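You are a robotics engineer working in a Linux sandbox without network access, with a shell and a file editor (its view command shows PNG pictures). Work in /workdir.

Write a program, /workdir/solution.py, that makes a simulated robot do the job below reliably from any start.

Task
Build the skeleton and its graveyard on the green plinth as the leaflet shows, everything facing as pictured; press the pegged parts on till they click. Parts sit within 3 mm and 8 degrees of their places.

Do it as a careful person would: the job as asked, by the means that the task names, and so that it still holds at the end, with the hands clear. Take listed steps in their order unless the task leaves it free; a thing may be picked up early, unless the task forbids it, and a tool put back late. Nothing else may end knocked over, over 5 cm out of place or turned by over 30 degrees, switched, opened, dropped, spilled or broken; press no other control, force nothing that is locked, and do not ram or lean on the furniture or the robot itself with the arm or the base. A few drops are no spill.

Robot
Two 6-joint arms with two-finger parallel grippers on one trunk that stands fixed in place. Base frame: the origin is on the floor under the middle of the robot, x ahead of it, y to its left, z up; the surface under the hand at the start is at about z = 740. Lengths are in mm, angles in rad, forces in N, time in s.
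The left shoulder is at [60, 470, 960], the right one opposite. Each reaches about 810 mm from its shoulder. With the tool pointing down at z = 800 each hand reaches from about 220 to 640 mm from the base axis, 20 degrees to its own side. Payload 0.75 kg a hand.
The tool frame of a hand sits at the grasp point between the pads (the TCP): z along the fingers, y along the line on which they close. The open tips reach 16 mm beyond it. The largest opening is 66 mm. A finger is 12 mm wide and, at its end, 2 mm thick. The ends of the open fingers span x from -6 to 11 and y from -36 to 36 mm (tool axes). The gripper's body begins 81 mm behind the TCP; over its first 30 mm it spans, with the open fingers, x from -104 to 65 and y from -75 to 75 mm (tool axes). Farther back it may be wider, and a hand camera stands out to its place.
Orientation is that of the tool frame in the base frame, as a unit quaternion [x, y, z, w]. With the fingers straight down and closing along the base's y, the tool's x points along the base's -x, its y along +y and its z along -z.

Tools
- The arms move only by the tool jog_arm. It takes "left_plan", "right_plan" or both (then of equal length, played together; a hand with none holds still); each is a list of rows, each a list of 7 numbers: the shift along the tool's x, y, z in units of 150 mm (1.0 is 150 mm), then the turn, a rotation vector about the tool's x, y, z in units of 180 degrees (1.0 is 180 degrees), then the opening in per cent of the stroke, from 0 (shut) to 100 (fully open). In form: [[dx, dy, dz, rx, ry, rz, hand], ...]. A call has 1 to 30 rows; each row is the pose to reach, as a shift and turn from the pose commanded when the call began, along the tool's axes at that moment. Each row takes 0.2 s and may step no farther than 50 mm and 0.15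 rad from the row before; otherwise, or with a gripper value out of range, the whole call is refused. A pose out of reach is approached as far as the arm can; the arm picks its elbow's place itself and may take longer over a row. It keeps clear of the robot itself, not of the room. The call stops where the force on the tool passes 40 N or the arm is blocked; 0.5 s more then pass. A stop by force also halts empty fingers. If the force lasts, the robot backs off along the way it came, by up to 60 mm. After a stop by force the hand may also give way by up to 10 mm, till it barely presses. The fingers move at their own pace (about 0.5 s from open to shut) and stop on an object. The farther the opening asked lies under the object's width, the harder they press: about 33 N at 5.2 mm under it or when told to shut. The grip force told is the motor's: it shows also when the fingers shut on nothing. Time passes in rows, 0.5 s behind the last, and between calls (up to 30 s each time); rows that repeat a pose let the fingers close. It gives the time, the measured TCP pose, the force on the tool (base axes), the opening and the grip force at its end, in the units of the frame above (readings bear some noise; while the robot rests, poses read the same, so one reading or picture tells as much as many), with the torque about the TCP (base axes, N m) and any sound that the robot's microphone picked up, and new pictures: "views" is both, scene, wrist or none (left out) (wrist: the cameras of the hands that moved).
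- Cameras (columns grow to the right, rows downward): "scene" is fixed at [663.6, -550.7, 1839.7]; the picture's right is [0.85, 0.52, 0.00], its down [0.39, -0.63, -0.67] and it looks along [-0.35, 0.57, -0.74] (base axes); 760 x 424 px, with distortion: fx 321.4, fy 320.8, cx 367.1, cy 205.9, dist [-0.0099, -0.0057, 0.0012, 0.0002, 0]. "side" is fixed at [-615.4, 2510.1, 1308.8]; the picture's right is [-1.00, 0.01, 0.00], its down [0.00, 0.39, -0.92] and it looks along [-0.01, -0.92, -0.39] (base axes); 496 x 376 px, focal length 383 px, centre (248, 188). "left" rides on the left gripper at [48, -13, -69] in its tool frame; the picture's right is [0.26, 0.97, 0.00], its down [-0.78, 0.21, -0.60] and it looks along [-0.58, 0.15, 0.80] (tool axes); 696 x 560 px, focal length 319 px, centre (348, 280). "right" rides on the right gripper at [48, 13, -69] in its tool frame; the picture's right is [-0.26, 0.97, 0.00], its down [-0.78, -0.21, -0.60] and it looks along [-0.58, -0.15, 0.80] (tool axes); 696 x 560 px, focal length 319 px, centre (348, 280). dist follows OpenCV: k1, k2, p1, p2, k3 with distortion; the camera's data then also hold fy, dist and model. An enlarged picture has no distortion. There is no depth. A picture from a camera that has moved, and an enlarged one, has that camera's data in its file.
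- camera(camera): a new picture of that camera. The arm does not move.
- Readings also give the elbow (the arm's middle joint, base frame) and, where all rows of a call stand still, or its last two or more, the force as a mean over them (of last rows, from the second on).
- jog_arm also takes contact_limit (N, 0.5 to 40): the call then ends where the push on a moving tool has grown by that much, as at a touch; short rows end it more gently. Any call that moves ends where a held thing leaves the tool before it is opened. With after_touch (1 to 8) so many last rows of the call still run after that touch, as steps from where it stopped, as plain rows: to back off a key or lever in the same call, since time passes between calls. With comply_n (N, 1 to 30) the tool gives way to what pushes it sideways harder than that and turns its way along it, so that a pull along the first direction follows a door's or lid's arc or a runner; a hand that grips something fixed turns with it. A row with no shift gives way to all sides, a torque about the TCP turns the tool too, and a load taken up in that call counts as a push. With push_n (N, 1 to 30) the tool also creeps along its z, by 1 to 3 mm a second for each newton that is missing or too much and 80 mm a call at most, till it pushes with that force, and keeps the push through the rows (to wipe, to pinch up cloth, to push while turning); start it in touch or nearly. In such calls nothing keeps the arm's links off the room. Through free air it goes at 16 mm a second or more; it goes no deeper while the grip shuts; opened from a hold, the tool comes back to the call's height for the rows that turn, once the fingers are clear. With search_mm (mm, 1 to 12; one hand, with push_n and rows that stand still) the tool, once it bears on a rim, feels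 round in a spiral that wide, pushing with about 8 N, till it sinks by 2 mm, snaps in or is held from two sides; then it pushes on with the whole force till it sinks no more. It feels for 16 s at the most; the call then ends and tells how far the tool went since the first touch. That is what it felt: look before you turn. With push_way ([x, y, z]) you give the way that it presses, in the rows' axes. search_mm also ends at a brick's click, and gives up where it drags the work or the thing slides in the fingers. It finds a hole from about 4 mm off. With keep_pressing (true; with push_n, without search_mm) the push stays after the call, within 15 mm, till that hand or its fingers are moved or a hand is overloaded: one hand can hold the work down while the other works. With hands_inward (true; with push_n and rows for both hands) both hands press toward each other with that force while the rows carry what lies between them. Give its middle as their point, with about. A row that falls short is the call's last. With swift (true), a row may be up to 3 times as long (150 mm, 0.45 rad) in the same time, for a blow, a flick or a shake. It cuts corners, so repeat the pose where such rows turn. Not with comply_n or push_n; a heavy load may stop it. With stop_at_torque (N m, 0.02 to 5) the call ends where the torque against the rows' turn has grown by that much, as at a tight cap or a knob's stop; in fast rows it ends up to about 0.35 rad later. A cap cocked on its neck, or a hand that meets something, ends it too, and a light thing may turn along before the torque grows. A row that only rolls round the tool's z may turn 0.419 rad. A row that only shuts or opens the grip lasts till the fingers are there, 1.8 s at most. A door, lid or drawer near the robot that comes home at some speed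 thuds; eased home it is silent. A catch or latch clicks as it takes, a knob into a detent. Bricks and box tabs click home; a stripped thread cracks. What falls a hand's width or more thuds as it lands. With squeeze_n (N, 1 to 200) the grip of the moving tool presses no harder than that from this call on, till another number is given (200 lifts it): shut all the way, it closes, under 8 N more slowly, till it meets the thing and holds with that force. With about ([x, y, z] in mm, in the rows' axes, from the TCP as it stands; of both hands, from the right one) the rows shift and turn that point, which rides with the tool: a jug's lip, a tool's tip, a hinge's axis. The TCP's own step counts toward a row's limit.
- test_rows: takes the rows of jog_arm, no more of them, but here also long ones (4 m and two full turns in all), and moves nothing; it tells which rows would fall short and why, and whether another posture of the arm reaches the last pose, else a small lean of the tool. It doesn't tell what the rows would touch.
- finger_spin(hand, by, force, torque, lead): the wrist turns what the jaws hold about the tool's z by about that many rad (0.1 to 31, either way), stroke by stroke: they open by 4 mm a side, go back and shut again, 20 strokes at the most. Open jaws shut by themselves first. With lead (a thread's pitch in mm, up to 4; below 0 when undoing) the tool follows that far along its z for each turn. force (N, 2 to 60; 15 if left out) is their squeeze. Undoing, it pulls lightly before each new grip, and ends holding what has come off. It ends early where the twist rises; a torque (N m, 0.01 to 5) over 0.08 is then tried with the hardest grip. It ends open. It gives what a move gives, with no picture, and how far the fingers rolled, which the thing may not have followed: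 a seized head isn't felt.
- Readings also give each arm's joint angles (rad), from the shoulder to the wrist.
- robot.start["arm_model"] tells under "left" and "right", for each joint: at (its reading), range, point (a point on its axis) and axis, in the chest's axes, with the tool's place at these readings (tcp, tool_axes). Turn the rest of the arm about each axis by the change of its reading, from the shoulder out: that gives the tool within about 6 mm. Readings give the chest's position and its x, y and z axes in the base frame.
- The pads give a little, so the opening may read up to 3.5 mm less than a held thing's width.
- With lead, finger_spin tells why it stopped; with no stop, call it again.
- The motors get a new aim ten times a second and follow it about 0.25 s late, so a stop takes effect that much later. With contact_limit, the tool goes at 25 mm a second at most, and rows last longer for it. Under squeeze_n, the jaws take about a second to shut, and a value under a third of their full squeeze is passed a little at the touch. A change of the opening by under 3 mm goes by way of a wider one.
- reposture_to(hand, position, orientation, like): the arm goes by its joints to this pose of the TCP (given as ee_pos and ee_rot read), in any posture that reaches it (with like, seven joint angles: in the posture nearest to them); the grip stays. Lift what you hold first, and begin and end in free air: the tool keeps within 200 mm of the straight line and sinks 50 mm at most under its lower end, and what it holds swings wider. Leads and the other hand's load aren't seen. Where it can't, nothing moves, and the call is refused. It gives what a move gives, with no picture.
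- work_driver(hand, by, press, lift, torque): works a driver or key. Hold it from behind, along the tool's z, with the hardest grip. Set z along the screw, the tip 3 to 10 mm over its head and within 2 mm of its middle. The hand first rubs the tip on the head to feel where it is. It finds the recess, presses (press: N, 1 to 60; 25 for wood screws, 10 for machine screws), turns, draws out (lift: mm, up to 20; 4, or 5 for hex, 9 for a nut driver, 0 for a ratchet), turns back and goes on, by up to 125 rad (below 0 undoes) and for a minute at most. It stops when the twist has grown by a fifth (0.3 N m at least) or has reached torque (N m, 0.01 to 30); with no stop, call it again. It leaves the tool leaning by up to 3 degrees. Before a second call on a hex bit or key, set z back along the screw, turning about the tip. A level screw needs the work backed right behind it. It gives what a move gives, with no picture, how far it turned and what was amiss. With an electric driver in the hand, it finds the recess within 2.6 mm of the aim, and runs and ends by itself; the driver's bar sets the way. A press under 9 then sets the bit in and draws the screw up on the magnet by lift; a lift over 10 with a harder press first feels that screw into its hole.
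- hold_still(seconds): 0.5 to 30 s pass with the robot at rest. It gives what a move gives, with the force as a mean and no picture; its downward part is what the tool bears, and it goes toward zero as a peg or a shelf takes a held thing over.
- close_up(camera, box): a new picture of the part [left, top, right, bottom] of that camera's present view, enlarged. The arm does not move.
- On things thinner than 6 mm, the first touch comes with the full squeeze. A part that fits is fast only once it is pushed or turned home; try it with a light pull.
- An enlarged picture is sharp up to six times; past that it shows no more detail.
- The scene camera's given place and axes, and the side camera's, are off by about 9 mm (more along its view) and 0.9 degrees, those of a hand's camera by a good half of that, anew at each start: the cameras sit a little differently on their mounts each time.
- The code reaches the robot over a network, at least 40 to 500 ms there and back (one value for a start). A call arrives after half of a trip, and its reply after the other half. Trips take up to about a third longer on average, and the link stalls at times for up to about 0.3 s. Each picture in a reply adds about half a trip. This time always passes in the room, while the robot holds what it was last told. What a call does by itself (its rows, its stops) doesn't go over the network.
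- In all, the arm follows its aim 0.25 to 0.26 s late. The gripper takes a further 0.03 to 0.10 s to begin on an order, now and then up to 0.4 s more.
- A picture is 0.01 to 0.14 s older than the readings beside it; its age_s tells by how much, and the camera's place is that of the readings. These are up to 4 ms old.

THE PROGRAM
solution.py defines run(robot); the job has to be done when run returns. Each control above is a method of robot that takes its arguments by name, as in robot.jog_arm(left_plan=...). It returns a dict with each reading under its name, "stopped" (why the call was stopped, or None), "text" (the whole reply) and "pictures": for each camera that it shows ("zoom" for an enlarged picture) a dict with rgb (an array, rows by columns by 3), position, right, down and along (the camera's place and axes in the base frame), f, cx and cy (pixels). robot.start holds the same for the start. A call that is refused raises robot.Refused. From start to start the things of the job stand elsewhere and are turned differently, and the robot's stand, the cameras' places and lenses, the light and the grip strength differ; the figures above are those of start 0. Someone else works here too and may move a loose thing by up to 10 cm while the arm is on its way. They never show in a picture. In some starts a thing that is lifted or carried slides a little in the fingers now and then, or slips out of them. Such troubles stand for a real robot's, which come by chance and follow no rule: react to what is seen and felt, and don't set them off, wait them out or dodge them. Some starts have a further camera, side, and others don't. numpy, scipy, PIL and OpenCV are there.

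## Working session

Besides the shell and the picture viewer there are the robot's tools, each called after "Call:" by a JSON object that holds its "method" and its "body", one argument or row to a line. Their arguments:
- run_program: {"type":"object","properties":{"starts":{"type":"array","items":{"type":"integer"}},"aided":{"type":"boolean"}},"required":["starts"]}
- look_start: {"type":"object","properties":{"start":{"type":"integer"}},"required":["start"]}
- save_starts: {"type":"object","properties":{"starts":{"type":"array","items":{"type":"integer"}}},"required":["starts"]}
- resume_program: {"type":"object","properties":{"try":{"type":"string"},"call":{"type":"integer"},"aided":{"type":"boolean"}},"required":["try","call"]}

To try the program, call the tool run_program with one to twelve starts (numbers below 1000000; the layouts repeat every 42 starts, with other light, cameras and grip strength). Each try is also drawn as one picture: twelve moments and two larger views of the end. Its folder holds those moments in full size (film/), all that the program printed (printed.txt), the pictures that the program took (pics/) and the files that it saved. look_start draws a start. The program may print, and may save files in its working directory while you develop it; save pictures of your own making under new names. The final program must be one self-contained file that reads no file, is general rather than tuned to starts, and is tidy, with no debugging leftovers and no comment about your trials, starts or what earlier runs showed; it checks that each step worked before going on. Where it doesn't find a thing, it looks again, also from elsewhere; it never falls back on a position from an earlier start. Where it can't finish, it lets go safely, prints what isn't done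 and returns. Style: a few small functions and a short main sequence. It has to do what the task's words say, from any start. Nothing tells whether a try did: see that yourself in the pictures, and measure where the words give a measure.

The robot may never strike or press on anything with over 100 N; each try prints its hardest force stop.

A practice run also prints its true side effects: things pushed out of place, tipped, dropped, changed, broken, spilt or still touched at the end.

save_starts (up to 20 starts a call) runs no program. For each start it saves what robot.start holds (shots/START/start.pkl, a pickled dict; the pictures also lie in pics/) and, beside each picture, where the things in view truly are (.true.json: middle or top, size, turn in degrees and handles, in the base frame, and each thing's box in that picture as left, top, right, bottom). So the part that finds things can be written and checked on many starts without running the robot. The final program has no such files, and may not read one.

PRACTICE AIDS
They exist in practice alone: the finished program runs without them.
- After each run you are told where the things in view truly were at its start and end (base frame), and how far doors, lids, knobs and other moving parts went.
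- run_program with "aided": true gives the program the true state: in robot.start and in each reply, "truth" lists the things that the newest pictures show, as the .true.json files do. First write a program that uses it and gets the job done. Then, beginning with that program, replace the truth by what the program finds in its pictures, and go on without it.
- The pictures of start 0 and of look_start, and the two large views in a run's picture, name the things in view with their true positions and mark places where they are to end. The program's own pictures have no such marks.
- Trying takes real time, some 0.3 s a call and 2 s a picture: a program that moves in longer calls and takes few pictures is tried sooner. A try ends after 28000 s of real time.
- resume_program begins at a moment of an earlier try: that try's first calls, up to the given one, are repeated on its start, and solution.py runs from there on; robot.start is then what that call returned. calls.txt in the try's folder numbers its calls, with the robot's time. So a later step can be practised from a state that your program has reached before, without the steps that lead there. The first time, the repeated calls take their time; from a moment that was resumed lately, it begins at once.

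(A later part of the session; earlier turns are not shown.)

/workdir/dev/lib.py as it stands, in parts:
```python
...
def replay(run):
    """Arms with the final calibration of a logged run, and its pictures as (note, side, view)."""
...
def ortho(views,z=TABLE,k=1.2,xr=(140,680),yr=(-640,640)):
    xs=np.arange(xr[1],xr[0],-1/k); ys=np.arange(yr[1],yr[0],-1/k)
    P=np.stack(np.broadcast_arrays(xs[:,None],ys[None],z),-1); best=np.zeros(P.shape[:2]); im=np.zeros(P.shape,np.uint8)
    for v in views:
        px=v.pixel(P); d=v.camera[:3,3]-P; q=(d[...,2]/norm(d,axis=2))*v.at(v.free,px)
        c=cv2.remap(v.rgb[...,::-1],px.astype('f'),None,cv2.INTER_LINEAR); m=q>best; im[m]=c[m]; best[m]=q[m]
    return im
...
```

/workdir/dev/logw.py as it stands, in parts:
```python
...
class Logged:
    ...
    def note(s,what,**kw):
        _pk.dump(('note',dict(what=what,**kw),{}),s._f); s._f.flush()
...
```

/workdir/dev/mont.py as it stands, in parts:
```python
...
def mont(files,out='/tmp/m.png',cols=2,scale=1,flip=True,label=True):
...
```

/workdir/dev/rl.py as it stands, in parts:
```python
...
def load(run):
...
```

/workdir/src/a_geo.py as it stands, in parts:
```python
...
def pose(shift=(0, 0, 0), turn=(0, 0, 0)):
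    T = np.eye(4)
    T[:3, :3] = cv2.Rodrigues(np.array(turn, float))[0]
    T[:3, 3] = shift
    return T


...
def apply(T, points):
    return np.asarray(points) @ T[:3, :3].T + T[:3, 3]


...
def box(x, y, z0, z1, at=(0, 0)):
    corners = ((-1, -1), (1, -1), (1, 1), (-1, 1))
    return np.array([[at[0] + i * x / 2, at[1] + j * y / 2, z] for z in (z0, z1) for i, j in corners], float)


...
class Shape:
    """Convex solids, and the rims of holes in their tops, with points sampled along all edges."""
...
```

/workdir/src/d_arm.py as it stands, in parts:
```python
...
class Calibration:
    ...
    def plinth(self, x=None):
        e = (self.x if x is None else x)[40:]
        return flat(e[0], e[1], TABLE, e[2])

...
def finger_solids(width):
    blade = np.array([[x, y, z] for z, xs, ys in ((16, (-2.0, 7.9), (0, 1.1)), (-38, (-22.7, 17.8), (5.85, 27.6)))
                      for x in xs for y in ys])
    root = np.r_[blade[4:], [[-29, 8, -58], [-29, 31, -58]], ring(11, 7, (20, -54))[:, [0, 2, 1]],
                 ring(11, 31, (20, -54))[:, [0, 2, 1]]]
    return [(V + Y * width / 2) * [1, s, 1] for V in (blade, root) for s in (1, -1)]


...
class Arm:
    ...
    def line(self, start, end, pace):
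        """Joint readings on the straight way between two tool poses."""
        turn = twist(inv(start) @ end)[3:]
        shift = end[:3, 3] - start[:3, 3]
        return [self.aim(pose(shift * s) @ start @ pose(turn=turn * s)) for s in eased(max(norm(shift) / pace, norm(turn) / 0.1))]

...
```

View /workdir/start0/pics/000_scene.png

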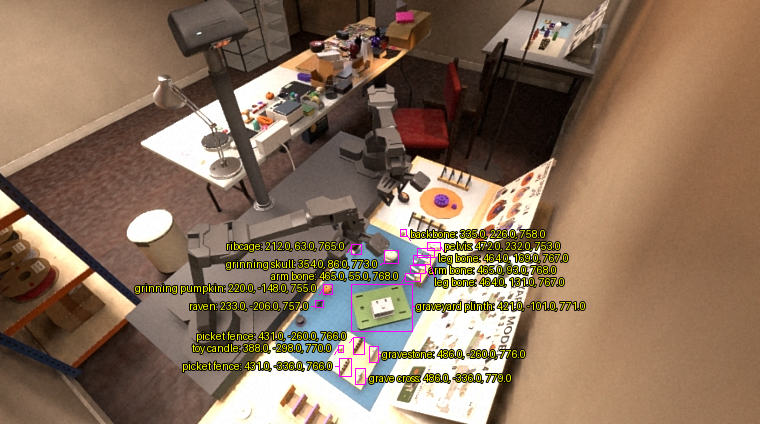

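View /workdir/start0/pics/000_right.png

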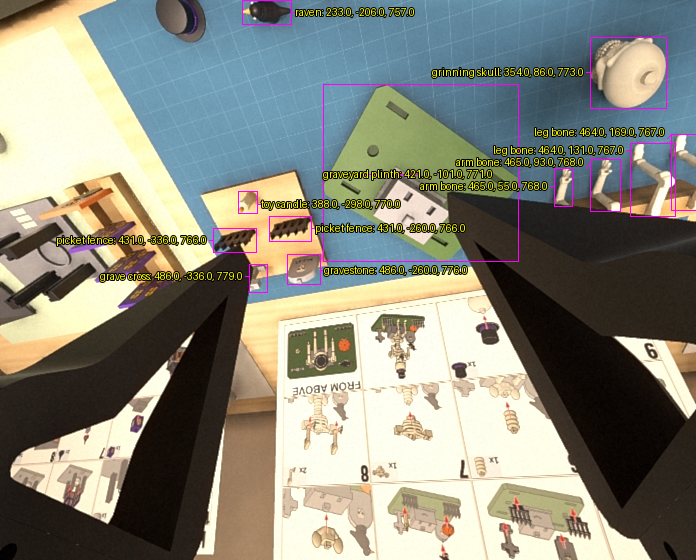

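```bash
cd /workdir; ls pics | head -30; ls dev; cat dev/rl.py dev/mont.py; cat > dev/t11.py <<'E'
from lib import *
Lg=load(15)
out=[kw for n,kw,r in Lg if n=='note' and kw['what']=='probe'][0]['out']
from collections import Counter
print(Counter(o[1] for o in out))
for T,why,sh,op in out[:60]:
    print(T[:3,3],T[:3,2],T[:3,0],op,why[:22],sh)
E
cd dev; python t11.py
```

```text
base.py
build.sh
bundle.py
cal0.pkl
common.py
f1.py
f2.py
f3.py
fitm.py
lib.py
logw.py
m1.py
m2.py
m3.py
m4.py
mont.py
parts.py
parts0.pkl
rect.py
rl.py
show.py
t1.py
t10.py
t2.py
t3.py
t4.py
t5.py
t6.py
t7.py
t8.py
t9.py
vis.py
import pickle,cv2,glob
class Pic(dict):
    def __getitem__(s,k):
        v=dict.__getitem__(s,k)
        if k=='rgb' and v.ndim<3: return cv2.imdecode(v,1)
        return v
def load(run):
    d=run if '/' in str(run) else sorted(glob.glob(f'/workdir/runs/{int(run):03d}_*'))[0]
    L=[]
    with open(d+'/log.pkl','rb') as f:
        while True:
            try: n,kw,r=pickle.load(f)
            except (EOFError,pickle.UnpicklingError): break
            if 'pictures' in r: r['pictures']={c:Pic(p) for c,p in r['pictures'].items()}
            L.append((n,kw,r))
    return L
import sys,cv2,numpy as np,os
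def mont(files,out='/tmp/m.png',cols=2,scale=1,flip=True,label=True):
    ims=[]
    for f in files:
        im=cv2.imread(f) if isinstance(f,str) else f
        if flip: im=im[::-1,::-1].copy()
        if scale!=1: im=cv2.resize(im,None,fx=scale,fy=scale,interpolation=cv2.INTER_AREA if scale<1 else cv2.INTER_CUBIC)
        if label and isinstance(f,str): cv2.putText(im,os.path.basename(f)[:-4],(4,16),0,0.5,(255,0,255),1)
        ims.append(im)
    h=max(i.shape[0] for i in ims); w=max(i.shape[1] for i in ims)
    rows=(len(ims)+cols-1)//cols
    M=np.zeros((rows*h,cols*w,3),np.uint8)
    for k,i in enumerate(ims): M[k//cols*h:k//cols*h+i.shape[0],k%cols*w:k%cols*w+i.shape[1]]=i
    cv2.imwrite(out,M)
if __name__=='__main__':
    mont(sys.argv[4:],cols=int(sys.argv[1]),scale=float(sys.argv[2]),flip=sys.argv[3]=='1')
Counter({"the arm would meet the robot's body": 165, 'free': 48, 'joint 6 at its end (1 is at the shoulder)': 7})
[ 158.   -322.88  860.  ] [-0. -0. -1.] [ 0.51  0.86 -0.  ] 66 joint 6 at its end (1  5.0
[230.   -91.41 760.  ] [-0.  0. -1.] [ 0.12 -0.99 -0.  ] 66 the arm would meet the 6.0
[ 236.   -407.91  775.  ] [ 0. -0. -1.] [-0.3   0.95 -0.  ] 66 the arm would meet the 3.0
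[ 230.   -225.07  752.  ] [ 0.  0. -1.] [-1.   -0.06 -0.  ] 66 the arm would meet the 6.0
[ 236.   -375.26  775.  ] [ 0.  0. -1.] [-0.31 -0.95 -0.  ] 20 the arm would meet the 4.0
[ 200.   -281.88  760.  ] [-0.  0. -1.] [ 0.99 -0.1  -0.  ] 66 the arm would meet the 7.0
[ 206.   -185.83  775.  ] [ 0. -0. -1.] [-0.99  0.12 -0.  ] 66 the arm would meet the 3.0
[ 128.   -160.26  890.  ] [ 0. -0. -1.] [-0.86  0.52 -0.  ] 20 free 0
[212.   -99.78 775.  ] [ 0. -0. -1.] [-0.96  0.29 -0.  ] 20 the arm would meet the 5.0
[ 194.   -304.13  830.  ] [ 0. -0. -1.] [-0.92  0.39 -0.  ] 66 the arm would meet the 8.0
[128.  -99.5 860. ] [ 0.  0. -1.] [-0.43 -0.9  -0.  ] 20 free 0
[ 236.   -120.25  752.  ] [ 0. -0. -1.] [-0.6  0.8 -0. ] 20 the arm would meet the 7.0
[ 200.   -398.92  860.  ] [ 0. -0. -1.] [-0.17  0.99 -0.  ] 66 the arm would meet the 5.0
[ 224.   -348.54  800.  ] [ 0.  0. -1.] [-0.62 -0.78 -0.  ] 20 the arm would meet the 5.0
[ 128.   -178.08  890.  ] [-0.  0. -1.] [ 0.95 -0.31 -0.  ] 20 free 0
[200.   -76.35 775.  ] [ 0.  0. -1.] [-1.   -0.07 -0.  ] 20 the arm would meet the 7.0
[128.   -61.77 890.  ] [ 0.  0. -1.] [-0.97 -0.25 -0.  ] 66 free 0
[ 128.   -240.93  860.  ] [-0.  0. -1.] [ 0.41 -0.91 -0.  ] 66 free 0
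[ 212.   -155.59  752.  ] [-0.  0. -1.] [ 0.93 -0.36 -0.  ] 20 the arm would meet the 8.0
[ 206.   -157.55  760.  ] [-0.  0. -1.] [ 0.99 -0.17 -0.  ] 20 the arm would meet the 5.0
[ 128.   -109.09  890.  ] [-0.  0. -1.] [ 0.97 -0.23 -0.  ] 20 free 0
[230.   -69.85 775.  ] [-0.  0. -1.] [ 0.58 -0.81 -0.  ] 20 the arm would meet the 7.0
[ 218.   -336.35  760.  ] [-0.  0. -1.] [ 0.92 -0.4  -0.  ] 20 the arm would meet the 5.0
[ 128.   -225.98  890.  ] [-0.  0. -1.] [ 0.93 -0.36 -0.  ] 20 free 0
[ 164.   -396.21  890.  ] [-0. -0. -1.] [ 0.27  0.96 -0.  ] 66 the arm would meet the 3.0
[ 206.   -265.09  830.  ] [ 0.  0. -1.] [-0.7  -0.72 -0.  ] 20 the arm would meet the 7.0
[ 128. -333.  860.] [ 0. -0. -1.] [-0.55  0.84 -0.  ] 20 free 0
[ 230.  -316.2  752. ] [ 0.  0. -1.] [-0.73 -0.69 -0.  ] 20 the arm would meet the 7.0
[ 128.   -218.23  860.  ] [ 0.  0. -1.] [-1. -0. -0.] 66 free 0
[ 200.   -194.46  800.  ] [ 0. -0. -1.] [-0.97  0.23 -0.  ] 66 the arm would meet the 4.0
[ 248.   -206.19  752.  ] [ 0. -0. -1.] [-0.15  0.99 -0.  ] 66 the arm would meet the 3.0
[128.   -92.41 860.  ] [-0.  0. -1.] [ 0.58 -0.81 -0.  ] 20 free 0
[ 128.   -121.27  860.  ] [ 0. -0. -1.] [-0.97  0.25 -0.  ] 20 free 0
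[ 242.   -185.06  752.  ] [ 0.  0. -1.] [-0.02 -1.   -0.  ] 20 the arm would meet the 8.0
[ 212.   -374.35  830.  ] [-0. -0. -1.] [ 0.31  0.95 -0.  ] 66 the arm would meet the 5.0
[ 194.   -265.28  800.  ] [-0.  0. -1.] [ 0.99 -0.13 -0.  ] 20 the arm would meet the 7.0
[ 206.   -308.81  830.  ] [-0.  0. -1.] [ 0.74 -0.67 -0.  ] 66 the arm would meet the 3.0
[ 176.   -236.15  830.  ] [-0.  0. -1.] [ 1.   -0.03 -0.  ] 66 the arm would meet the 7.0
[ 164.   -354.22  860.  ] [-0.  0. -1.] [ 0.54 -0.84 -0.  ] 20 the arm would meet the 7.0
[230.   -74.97 760.  ] [-0.  0. -1.] [ 0.22 -0.97 -0.  ] 66 the arm would meet the 8.0
[ 212.   -331.03  830.  ] [ 0.  0. -1.] [-0.19 -0.98 -0.  ] 66 the arm would meet the 6.0
[ 200.  -211.8  830. ] [ 0.  0. -1.] [-0.82 -0.57 -0.  ] 66 the arm would meet the 7.0
[ 146.   -387.98  860.  ] [ 0.  0. -1.] [-0.66 -0.75 -0.  ] 66 the arm would meet the 5.0
[ 224.   -141.85  800.  ] [ 0.  0. -1.] [-0.58 -0.81 -0.  ] 20 the arm would meet the 4.0
[ 128.  -352.5  890. ] [ 0. -0. -1.] [-0.4   0.92 -0.  ] 20 free 0
[ 212.   -203.19  830.  ] [-0. -0. -1.] [ 0.24  0.97 -0.  ] 66 the arm would meet the 4.0
[ 194.   -152.12  800.  ] [ 0. -0. -1.] [-0.99  0.13 -0.  ] 20 the arm would meet the 6.0
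[ 128.   -158.68  890.  ] [ 0. -0. -1.] [-1.    0.09 -0.  ] 20 free 0
[ 128.   -249.97  890.  ] [-0.  0. -1.] [ 0.31 -0.95 -0.  ] 66 free 0
[ 134.   -374.13  890.  ] [-0. -0. -1.] [ 0.25  0.97 -0.  ] 66 the arm would meet the 6.0
[ 230.   -191.73  760.  ] [ 0. -0. -1.] [-0.24  0.97 -0.  ] 66 the arm would meet the 9.0
[ 224.   -305.51  760.  ] [ 0.  0. -1.] [-0.97 -0.26 -0.  ] 66 the arm would meet the 7.0
[ 128.   -135.72  860.  ] [ 0.  0. -1.] [-0.63 -0.78 -0.  ] 66 free 0
[ 200.   -129.07  760.  ] [-0.  0. -1.] [ 1.   -0.06 -0.  ] 20 the arm would meet the 5.0
[ 230.   -131.67  760.  ] [-0.02 -0.14 -0.99] [ 0.54 -0.83  0.11] 66 the arm would meet the 7.0
[128.   -91.07 860.  ] [-0.18  0.42 -0.89] [ 0.59 -0.68 -0.44] 66 free 0
[218.   -62.15 800.  ] [ 0.29  0.06 -0.96] [-0.88 -0.37 -0.29] 20 the arm would meet the 5.0
[ 194.   -133.21  830.  ] [-0.58  0.09 -0.81] [-0.78  0.23  0.58] 20 the arm would meet the 6.0
[ 224.   -379.46  775.  ] [-0.18 -0.27 -0.95] [ 0.56  0.77 -0.32] 66 the arm would meet the 4.0
[212.   -91.02 800.  ] [-0.06 -0.38 -0.92] [ 0.75 -0.62  0.21] 66 the arm would meet the 3.0
```

```bash
cd /workdir/dev; cat > t11.py <<'E'
from lib import *
from scipy.optimize import least_squares
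Lg=load(15)
out=[kw for n,kw,r in Lg if n=='note' and kw['what']=='probe'][0]['out']
hit=[(pose(X*sh)@T,op) for T,why,sh,op in out if 'body' in why]
free=[(T,op) for T,why,sh,op in out if why=='free']
print(np.sort([T[1,3] for T,_ in hit if T[2,3]>=860]))
hit=[h for h in hit if not(h[0][2,3]>=830 and h[0][1,3]<-290)]
FP={op:Shape(finger_solids(op),step=4).points for op in(20,66)}
def dist(P,x0,z0): 
    d=np.c_[P[:,0]-x0,P[:,2]-z0]; return (norm(np.maximum(d,0),axis=1)+np.minimum(d.max(1),0)).min()
def res(p,items):
    r=[]
    for T,op in items:
        r.append(min(dist(apply(T,FP[op]),p[0],p[1])-p[2], dist(apply(T,Shape([box(169,156,-160,-81,(-19.5,0))],step=15).points),p[0],p[1])-p[3]))
    return np.array(r)
f=least_squares(lambda p:res(p,hit),[170,800,15,15],loss='soft_l1',f_scale=3)
print(f.x,np.percentile(f.fun,[0,5,25,50,75,95,100]))
for (T,op),r in zip(hit,f.fun):
    if abs(r)>7: print(T[:3,3],T[:3,2],T[:3,0],op,round(r,1))
print(np.sort(res(f.x,free))[:10])
E
python t11.py
```

```text
[-416.62 -414.94 -398.92 -396.21 -389.49 -387.98 -385.86 -385.44 -379.24 -374.13 -360.34 -354.22 -323.69 -219.43 -127.23 -120.95]
[202.55 855.69 -25.75 -40.57] [-34.69  -8.19  -3.82  -0.92   8.98  15.92  18.85]
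[236.   -91.41 760.  ] [-0.  0. -1.] [ 0.12 -0.99 -0.  ] 66 -7.7
[ 239.   -407.91  775.  ] [ 0. -0. -1.] [-0.3   0.95 -0.  ] 66 -7.5
[ 236.   -225.07  752.  ] [ 0.  0. -1.] [-1.   -0.06 -0.  ] 66 17.9
[ 240.   -375.26  775.  ] [ 0.  0. -1.] [-0.31 -0.95 -0.  ] 20 14.7
[ 243.   -120.25  752.  ] [ 0. -0. -1.] [-0.6  0.8 -0. ] 20 14.9
[ 229.   -348.54  800.  ] [ 0.  0. -1.] [-0.62 -0.78 -0.  ] 20 10.4
[237.   -69.85 775.  ] [-0.  0. -1.] [ 0.58 -0.81 -0.  ] 20 10.5
[ 213.   -265.09  830.  ] [ 0.  0. -1.] [-0.7  -0.72 -0.  ] 20 10.6
[ 237.  -316.2  752. ] [ 0.  0. -1.] [-0.73 -0.69 -0.  ] 20 9.6
[ 250.   -185.06  752.  ] [ 0.  0. -1.] [-0.02 -1.   -0.  ] 20 17.9
[238.   -74.97 760.  ] [-0.  0. -1.] [ 0.22 -0.97 -0.  ] 66 -7.3
[ 228.   -141.85  800.  ] [ 0.  0. -1.] [-0.58 -0.81 -0.  ] 20 9.1
[ 239.   -191.73  760.  ] [ 0. -0. -1.] [-0.24  0.97 -0.  ] 66 -7.4
[ 231.   -305.51  760.  ] [ 0.  0. -1.] [-0.97 -0.26 -0.  ] 66 8.1
[ 237.   -131.67  760.  ] [-0.02 -0.14 -0.99] [ 0.54 -0.83  0.11] 66 -7.8
[ 235.  -148.9  775. ] [-0.05 -0.12 -0.99] [-0.58 -0.8   0.13] 20 9.6
[224.   -96.42 775.  ] [-0.22  0.37 -0.9 ] [-0.09 -0.93 -0.36] 20 14.8
[ 201.   -177.07  830.  ] [-0.19 -0.17 -0.97] [-0.9   0.43  0.1 ] 20 7.0
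[233.   -79.79 775.  ] [-0.03  0.02 -1.  ] [ 0.7  -0.71 -0.03] 20 8.8
[ 226.   -385.88  775.  ] [-0.    0.16 -0.99] [-0.89  0.45  0.08] 66 -7.3
[ 171.   -120.95  860.  ] [-0.62  0.33 -0.71] [-0.56 -0.82  0.11] 20 10.9
[ 260.   -100.14  760.  ] [ 0.45 -0.42 -0.79] [-0.82  0.17 -0.55] 66 -11.7
[ 224.   -146.22  752.  ] [-0.26  0.32 -0.91] [-0.44 -0.88 -0.18] 66 -8.1
[268.   -70.14 760.  ] [ 0.46 -0.25 -0.85] [-0.75 -0.62 -0.22] 20 -20.0
[ 288.   -348.64  752.  ] [ 0.49 -0.42 -0.76] [ 0.26 -0.76  0.59] 20 -34.7
[ 230.   -221.62  775.  ] [-0.16  0.06 -0.99] [0.27 0.96 0.02] 20 15.8
[ 243.   -223.53  800.  ] [ 0.17 -0.2  -0.96] [-0.5  -0.86  0.09] 20 9.0
[ 275.   -120.22  752.  ] [ 0.37 -0.26 -0.89] [-0.56  0.7  -0.44] 66 -13.7
[ 215.   -141.52  830.  ] [ 0.   -0.67 -0.74] [-0.34  0.7  -0.63] 20 9.4
[ 230.   -235.63  752.  ] [-0.15  0.05 -0.99] [ 0.38 -0.92 -0.11] 20 13.5
[ 278.  -237.1  760. ] [ 0.35 -0.52 -0.78] [-0.02 -0.83  0.55] 20 -8.5
[ 217.   -309.66  800.  ] [-0.34  0.04 -0.94] [-0.28 -0.96  0.06] 20 15.2
[ 219.   -342.05  800.  ] [-0.23 -0.18 -0.96] [-0.54  0.84 -0.03] 20 12.1
[ 211.   -123.91  800.  ] [-0.34  0.18 -0.93] [ 0.64 -0.68 -0.36] 20 8.5
[ 230.   -158.85  800.  ] [-0.04 -0.25 -0.97] [-0.17  0.95 -0.24] 20 10.4
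[ 299.   -121.24  752.  ] [ 0.09 -0.62 -0.78] [ 0.96 -0.15  0.23] 20 14.8
[ 312.   -156.91  760.  ] [ 0.23 -0.53 -0.81] [ 0.96 -0.03  0.29] 20 18.9
[ 262.   -147.35  760.  ] [ 0.16  0.11 -0.98] [-0.11  0.99  0.09] 66 9.5
[208.   -85.23 830.  ] [-0.27  0.02 -0.96] [-0.7   0.68  0.21] 20 10.6
[ 223.   -293.35  752.  ] [-0.12 -0.26 -0.96] [-0.83  0.56 -0.05] 66 -8.1
[ 235.   -302.33  800.  ] [ 0.03 -0.05 -1.  ] [-0.28 -0.96  0.04] 20 12.2
[ 212.   -216.91  775.  ] [-0.53  0.21 -0.82] [ 0.21 -0.91 -0.36] 20 17.2
[ 262.   -149.05  752.  ] [-0.02 -0.59 -0.8 ] [ 0.67 -0.6   0.43] 66 -13.4
[ 238.   -311.63  760.  ] [ 0. -0. -1.] [-0.65  0.76 -0.  ] 66 -7.4
[ 234.   -332.47  775.  ] [-0.09  0.6  -0.79] [-0.28 -0.78 -0.56] 66 -7.7
[ 207.   -258.37  830.  ] [-0.37 -0.1  -0.92] [-0.74 -0.56  0.36] 20 11.5
[ 256.   -248.92  800.  ] [ 0.31 -0.54 -0.78] [ 0.23 -0.76  0.61] 20 -20.1
[ 264.   -246.29  752.  ] [ 0.17 -0.21 -0.96] [ 0.15  0.97 -0.18] 20 7.5
[ 204.   -174.71  830.  ] [-0.33 -0.46 -0.82] [-0.82 -0.29  0.49] 20 9.0
[ 198.   -219.43  860.  ] [ 0.47  0.06 -0.88] [ 0.04 -1.   -0.05] 20 14.2
[ 210.   -112.13  760.  ] [-0.41  0.51 -0.75] [-0.65  0.42  0.63] 66 -7.1
[ 235.   -221.02  760.  ] [-0.05  0.02 -1.  ] [0.23 0.97 0.01] 20 14.7
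[ 236.   -104.05  760.  ] [ 0.01 -0.4  -0.92] [-0.98  0.16 -0.08] 66 11.8
[ 256.   -218.11  760.  ] [ 0.19  0.06 -0.98] [-0.97 -0.15 -0.2 ] 20 12.1
[ 236.   -387.37  760.  ] [-0.03 -0.02 -1.  ] [-0.12 -0.99  0.02] 20 16.4
[213.  -80.9 830. ] [-0.4   0.47 -0.79] [ 0.2  -0.79 -0.58] 20 16.9
[ 240.   -241.95  752.  ] [-0.05 -0.04 -1.  ] [ 0.62 -0.78  0.  ] 20 16.6
[ 225.  -364.8  760. ] [-0.25 -0.02 -0.97] [-0.3  -0.95  0.09] 66 -7.4
[ 209.   -323.21  752.  ] [-0.41 -0.38 -0.83] [ 0.68 -0.73 -0.  ] 20 8.9
[ 226.   -188.63  800.  ] [-0.07 -0.01 -1.  ] [-0.   -1.    0.01] 20 13.1
[ 295. -295.  760.] [ 0.16 -0.38 -0.91] [ 0.97 -0.09  0.21] 20 12.4
[ 8.15 11.78 12.65 13.15 13.49 13.86 13.88 14.03 14.05 14.05]
```

```bash
cd /workdir/dev; cat > t11.py <<'E'
from lib import *
from scipy.optimize import least_squares
Lg=load(15)
out=[kw for n,kw,r in Lg if n=='note' and kw['what']=='probe'][0]['out']
hit=[pose(X*sh)@T for T,why,sh,op in out if 'body' in why]
free=[T for T,why,sh,op in out if why=='free']
hit=[h for h in hit if not(h[2,3]>=830 and h[1,3]<-290)]
FP=Shape(finger_solids(66),step=4).points
def dist(P,x0,z0): 
    d=np.c_[P[:,0]-x0,P[:,2]-z0]; return (norm(np.maximum(d,0),axis=1)+np.minimum(d.max(1),0)).min()
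def body(p): return Shape([box(p[3]+p[4],2*p[5],-160,-p[6],((p[4]-p[3])/2,0))],step=1000).corners
def edges(C):
    return np.concatenate([np.linspace(C[i],C[j],30) for i in range(8) for j in range(i) if (abs(C[i]-C[j])>1e-6).sum()==1])
def res(p,items):
    r=[]; B=np.r_[FP,edges(box(p[3]+p[4],2*p[5],-160,-p[6],((p[4]-p[3])/2,0)))]
    for T in items: r.append(dist(apply(T,B),p[0],p[1])-p[2])
    return np.array(r)
for z0 in (820,850):
  f=least_squares(lambda p:res(p,hit),[170,z0,5,50,60,60,81],loss='soft_l1',f_scale=2)
  print(f.x,np.percentile(f.fun,[0,5,25,50,75,95,100]))
for T,r in zip(hit,f.fun):
    if abs(r)>5: print(T[:3,3],T[:3,2],T[:3,0],round(r,1))
print(np.sort(res(f.x,free))[:10])
E
python t11.py
```

```text
[212.41 870.15 -39.62 105.63  55.57  38.01  89.33] [-22.27  -4.13  -2.29  -0.13   2.03  10.46  15.18]
[231.44 895.55 -59.87 105.88  57.47  36.07  95.2 ] [-19.5   -4.24  -1.85  -0.07   1.88  11.53  17.33]
[ 236.   -225.07  752.  ] [ 0.  0. -1.] [-1.   -0.06 -0.  ] 11.5
[ 251.   -206.19  752.  ] [ 0. -0. -1.] [-0.15  0.99 -0.  ] 11.6
[ 250.   -185.06  752.  ] [ 0.  0. -1.] [-0.02 -1.   -0.  ] 13.9
[ 231.   -305.51  760.  ] [ 0.  0. -1.] [-0.97 -0.26 -0.  ] 13.3
[223.   -62.15 800.  ] [ 0.29  0.06 -0.96] [-0.88 -0.37 -0.29] -5.1
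[ 260.   -100.14  760.  ] [ 0.45 -0.42 -0.79] [-0.82  0.17 -0.55] -17.1
[ 257.   -170.17  775.  ] [ 0.16 -0.27 -0.95] [ 0.12 -0.95  0.3 ] 10.1
[268.   -70.14 760.  ] [ 0.46 -0.25 -0.85] [-0.75 -0.62 -0.22] -12.5
[ 288.   -348.64  752.  ] [ 0.49 -0.42 -0.76] [ 0.26 -0.76  0.59] -19.5
[297.   -70.21 760.  ] [ 0.22  0.3  -0.93] [ 0.96 -0.23  0.16] -5.6
[ 278.  -237.1  760. ] [ 0.35 -0.52 -0.78] [-0.02 -0.83  0.55] 17.3
[ 275.   -370.76  800.  ] [ 0.43 -0.26 -0.87] [ 0.15 -0.92  0.35] 8.8
[ 249.   -340.72  760.  ] [ 0.01 -0.02 -1.  ] [ 0.46 -0.89  0.02] 7.2
[ 299.   -121.24  752.  ] [ 0.09 -0.62 -0.78] [ 0.96 -0.15  0.23] 5.4
[ 312.   -156.91  760.  ] [ 0.23 -0.53 -0.81] [ 0.96 -0.03  0.29] 5.8
[ 262.   -147.35  760.  ] [ 0.16  0.11 -0.98] [-0.11  0.99  0.09] 14.8
[ 294.   -389.93  800.  ] [ 0.58 -0.38 -0.72] [-0.08 -0.91  0.41] 12.6
[ 262.   -149.05  752.  ] [-0.02 -0.59 -0.8 ] [ 0.67 -0.6   0.43] -6.0
[ 256.   -248.92  800.  ] [ 0.31 -0.54 -0.78] [ 0.23 -0.76  0.61] -9.8
[ 264.   -246.29  752.  ] [ 0.17 -0.21 -0.96] [ 0.15  0.97 -0.18] 16.4
[ 236.   -104.05  760.  ] [ 0.01 -0.4  -0.92] [-0.98  0.16 -0.08] 7.1
[ 256.   -218.11  760.  ] [ 0.19  0.06 -0.98] [-0.97 -0.15 -0.2 ] 6.8
[0.19 0.24 2.41 3.18 5.27 7.41 7.91 7.94 8.31 8.31]
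```

```bash
cd /workdir/dev; cat > lay.py <<'E'
import json,glob,numpy as np
def truth(s):
    out={}
    for f in glob.glob(f'/workdir/shots/{s}/pics/*.true.json'):
        d=json.load(open(f)); d=d['things'] if isinstance(d,dict) else d
        for t in d: out[(t['name'],tuple(np.round(t['centre'][:2])))]=t
    return list(out.values())
if __name__=='__main__':
  for s in range(42):
    T=truth(s); g=lambda n:[t for t in T if t['name']==n]
    st=g('gravestone')[0]['centre']; p=g('graveyard plinth')[0]
    print(s,'d',round(st[0]-486),round(st[1]+260),'P',round(p['centre'][0]),round(p['centre'][1]),round(p['yaw']),*[f"{n.split()[-1][:3]} {t['centre'][0]:.0f},{t['centre'][1]:.0f}" for n in('grinning pumpkin','raven','pelvis','backbone','ribcage','grinning skull','top hat') for t in g(n)])
E
python lay.py
```

```text
0 d 0 0 P 421 -101 -135 pum 220,-148 rav 233,-206 pel 472,232 bac 335,226 rib 212,63 sku 354,86
1 d 0 100 P 381 11 -88 pum 254,-100 rav 341,145 pel 499,23 bac 535,311 rib 351,309 sku 313,220
2 d 0 -50 P 427 -137 -17 pum 241,-274 rav 259,-83 pel 379,163 bac 329,102 rib 257,68 sku 251,-195
3 d 0 50 P 407 -29 -94 pum 533,-120 rav 291,-95 pel 261,50 bac 266,161 rib 360,181 sku 533,40
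4 d 50 50 P 487 -53 -76 pum 599,-352 rav 351,-11 pel 328,-77 bac 475,255 rib 390,265 sku 422,119
5 d 50 150 P 518 32 1 pum 584,-135 rav 347,16 pel 356,173 bac 509,381 rib 395,333 sku 579,157
6 d 50 -50 P 451 -143 -90 pum 295,-235 rav 589,-453 pel 347,-152 bac 553,-107 rib 295,158 sku 432,39
7 d 50 0 P 518 -120 10 pum 266,-348 rav 542,7 pel 280,215 bac 600,68 rib 322,121 sku 367,-62
8 d 0 -50 P 401 -143 -90 pum 325,-415 rav 282,-234 bac 356,74 rib 272,6 sku 511,-54 hat 536,-500
9 d 0 0 P 443 -93 -25 pum 592,-378 rav 551,-272 pel 374,163 bac 539,96 rib 273,-7 sku 371,69
10 d 50 50 P 506 -23 -95 pum 289,-299 rav 423,-171 pel 396,185 bac 349,-23 rib 468,271 sku 381,75
11 d 0 0 P 442 -68 -27 pum 289,-355 pel 285,-54 bac 466,219 rib 289,203 sku 351,101 hat 529,-399
12 d 100 50 P 512 -76 175 pum 352,-282 rav 300,-133 pel 448,172 bac 616,313 rib 454,259 sku 417,-221
13 d 0 0 P 394 -99 85 pum 546,-393 rav 213,-282 pel 244,187 bac 404,243 rib 336,100 sku 521,-44
14 d 50 0 P 457 -106 -104 pum 314,-201 rav 294,-393 pel 342,116 bac 344,168 rib 274,214 sku 405,52
15 d 0 0 P 397 -74 -92 pum 256,-49 rav 534,-73 pel 258,-121 bac 608,198 rib 272,101 sku 365,192
16 d 50 0 P 495 -104 -95 pum 340,-209 rav 359,-130 pel 286,-23 bac 541,26 rib 252,71 sku 430,94
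17 d 0 0 P 404 -114 89 pum 547,-400 pel 233,121 bac 447,234 rib 270,192 sku 377,68 hat 274,-169
18 d 50 0 P 532 -88 -99 pum 344,-204 rav 286,-151 pel 374,-58 bac 590,176 rib 346,207 sku 362,113
19 d 0 0 P 405 -118 -81 pum 301,-413 rav 198,-145 pel 366,31 bac 409,201 rib 267,94 sku 539,-105
20 d 0 50 P 394 -19 -88 pum 526,-367 rav 501,-145 pel 283,47 bac 371,224 rib 228,258 sku 514,16
21 d 50 0 P 472 -108 -88 pum 281,-269 rav 308,-119 pel 307,136 bac 591,-2 rib 280,229 sku 322,28 hat 351,-169
22 d 0 0 P 376 -114 103 pum 253,-238 rav 243,-98 pel 374,57 bac 491,-87 rib 273,75 sku 386,160
23 d 0 0 P 409 -81 -85 pum 550,-344 rav 248,-333 pel 280,113 bac 270,181 rib 375,103 sku 528,-125
24 d 0 -100 P 310 -193 -1 pum 546,-511 rav 271,-34 pel 246,76 bac 366,143 rib 535,157 sku 347,42
25 d 0 -100 P 380 -175 -82 pum 301,-363 rav 237,-246 pel 377,80 bac 286,169 rib 248,34 sku 375,-24
26 d 0 0 P 413 -110 -86 pum 355,-391 rav 280,-70 pel 271,104 bac 207,146 rib 271,251 sku 532,265
27 d 0 0 P 414 -112 172 pum 250,-320 rav 337,-385 pel 378,41 bac 330,176 rib 252,31 sku 516,239
28 d 50 -100 P 475 -214 -85 pum 310,-317 rav 306,-234 pel 405,-3 bac 240,45 rib 315,-21 sku 357,-144
29 d 0 0 P 400 -126 179 pum 280,-351 rav 334,2 pel 535,36 bac 294,197 rib 366,115 sku 398,4
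30 d 0 -50 P 269 -83 96 pum 517,-463 rav 266,-368 pel 513,-182 bac 402,48 rib 325,121 sku 420,162
31 d 0 -100 P 427 -159 178 pum 277,-382 rav 262,-283 pel 537,-44 bac 389,9 rib 339,113 sku 312,-31
32 d 50 -50 P 496 -141 -22 pum 294,-432 rav 312,-283 pel 312,-106 bac 484,165 rib 307,96 sku 426,104
33 d 0 -50 P 436 -131 -144 pum 586,-417 bac 536,58 rib 327,165 sku 266,-23 hat 251,-249
34 d 0 50 P 456 -33 123 pum 282,-284 rav 300,-199 bac 551,165 rib 329,191 sku 287,102 hat 308,-16
35 d 50 150 P 339 -110 -85 pum 463,-11 rav 375,-266 pel 442,224 bac 408,379 rib 585,423 sku 590,142
36 d 50 -50 P 481 -149 1 pum 558,-471 rav 338,-6 pel 533,177 bac 492,-40 rib 307,151 sku 396,8
37 d 0 -100 P 428 -169 -81 pum 555,-423 rav 261,-400 pel 394,77 bac 285,-224 rib 327,39 sku 273,-87
38 d 50 0 P 513 -155 0 pum 369,-396 rav 352,-123 pel 464,-7 bac 366,238 rib 495,221 sku 289,96
39 d 0 0 P 411 -73 166 pum 257,-355 rav 530,-239 pel 316,195 bac 461,232 rib 241,215 sku 336,109
40 d 0 -100 P 394 -214 -91 pum 269,-301 rav 399,-57 pel 502,-177 bac 342,108 rib 317,-72 sku 315,36
41 d 50 -50 P 443 -116 95 pum 267,-258 rav 550,-204 pel 267,-63 bac 446,41 rib 413,106 sku 269,202
```

```bash
cd /workdir/dev; rm -f /tmp/m.png; cat > t12.py <<'E'
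from lib import *
Lg,cal,arms,views=replay(13)
print(len(views),[ (i,v.note and v.note.get('name')) for i,v in enumerate(views) if v.note][:40])
print(cal.plinth()[:3,3])
import lay
print({t['name'] for s in range(42) for t in lay.truth(s)})
def g(im,xr,yr,k):
    o=im.copy()
    for x in range(xr[0],xr[1],10):
        r=int((xr[1]-x)*k); cv2.line(o,(0,r),(9999,r),(0,0,255) if x%50==0 else (0,255,255),1)
        if x%50==0: cv2.putText(im,str(x),(0,r),0,.5,(255,0,255),1)
    for y in range(yr[0],yr[1],10):
        c=int((yr[1]-y)*k); cv2.line(o,(c,0),(c,9999),(0,0,255) if y%50==0 else (0,255,255),1)
        if y%50==0: cv2.putText(im,str(y),(c,12),0,.5,(255,0,255),1)
    return cv2.addWeighted(im,.8,o,.2,0)
a=g(ortho(views[:8],752,3,(350,540),(-400,-200)),(350,540),(-400,-200),3)
b=g(ortho(views[:8],780,3,(380,570),(0,220)),(380,570),(0,220),3)
mont([a,b],flip=False)
E
python t12.py
```

```text
127 [(0, None), (22, None), (23, None), (24, None), (25, None), (26, None), (27, None), (28, None), (29, None), (30, None), (31, None), (32, None), (33, None), (34, None), (35, None), (36, None), (37, None), (38, None), (39, None), (40, None), (41, None), (42, None), (43, None), (44, None), (45, None), (46, None), (47, None), (48, None), (49, None), (50, None), (51, None), (52, None), (53, None), (54, None), (55, None), (56, None), (57, None), (58, None), (59, None), (60, None)]
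[ 416.14 -103.56  740.  ]
{'grave cross', 'leg bone', 'gravestone', 'top hat', 'grinning pumpkin', 'backbone', 'arm bone', 'ribcage', 'raven', 'graveyard plinth', 'spider leg', 'toy candle', 'pelvis', 'picket fence', 'grinning skull'}
```

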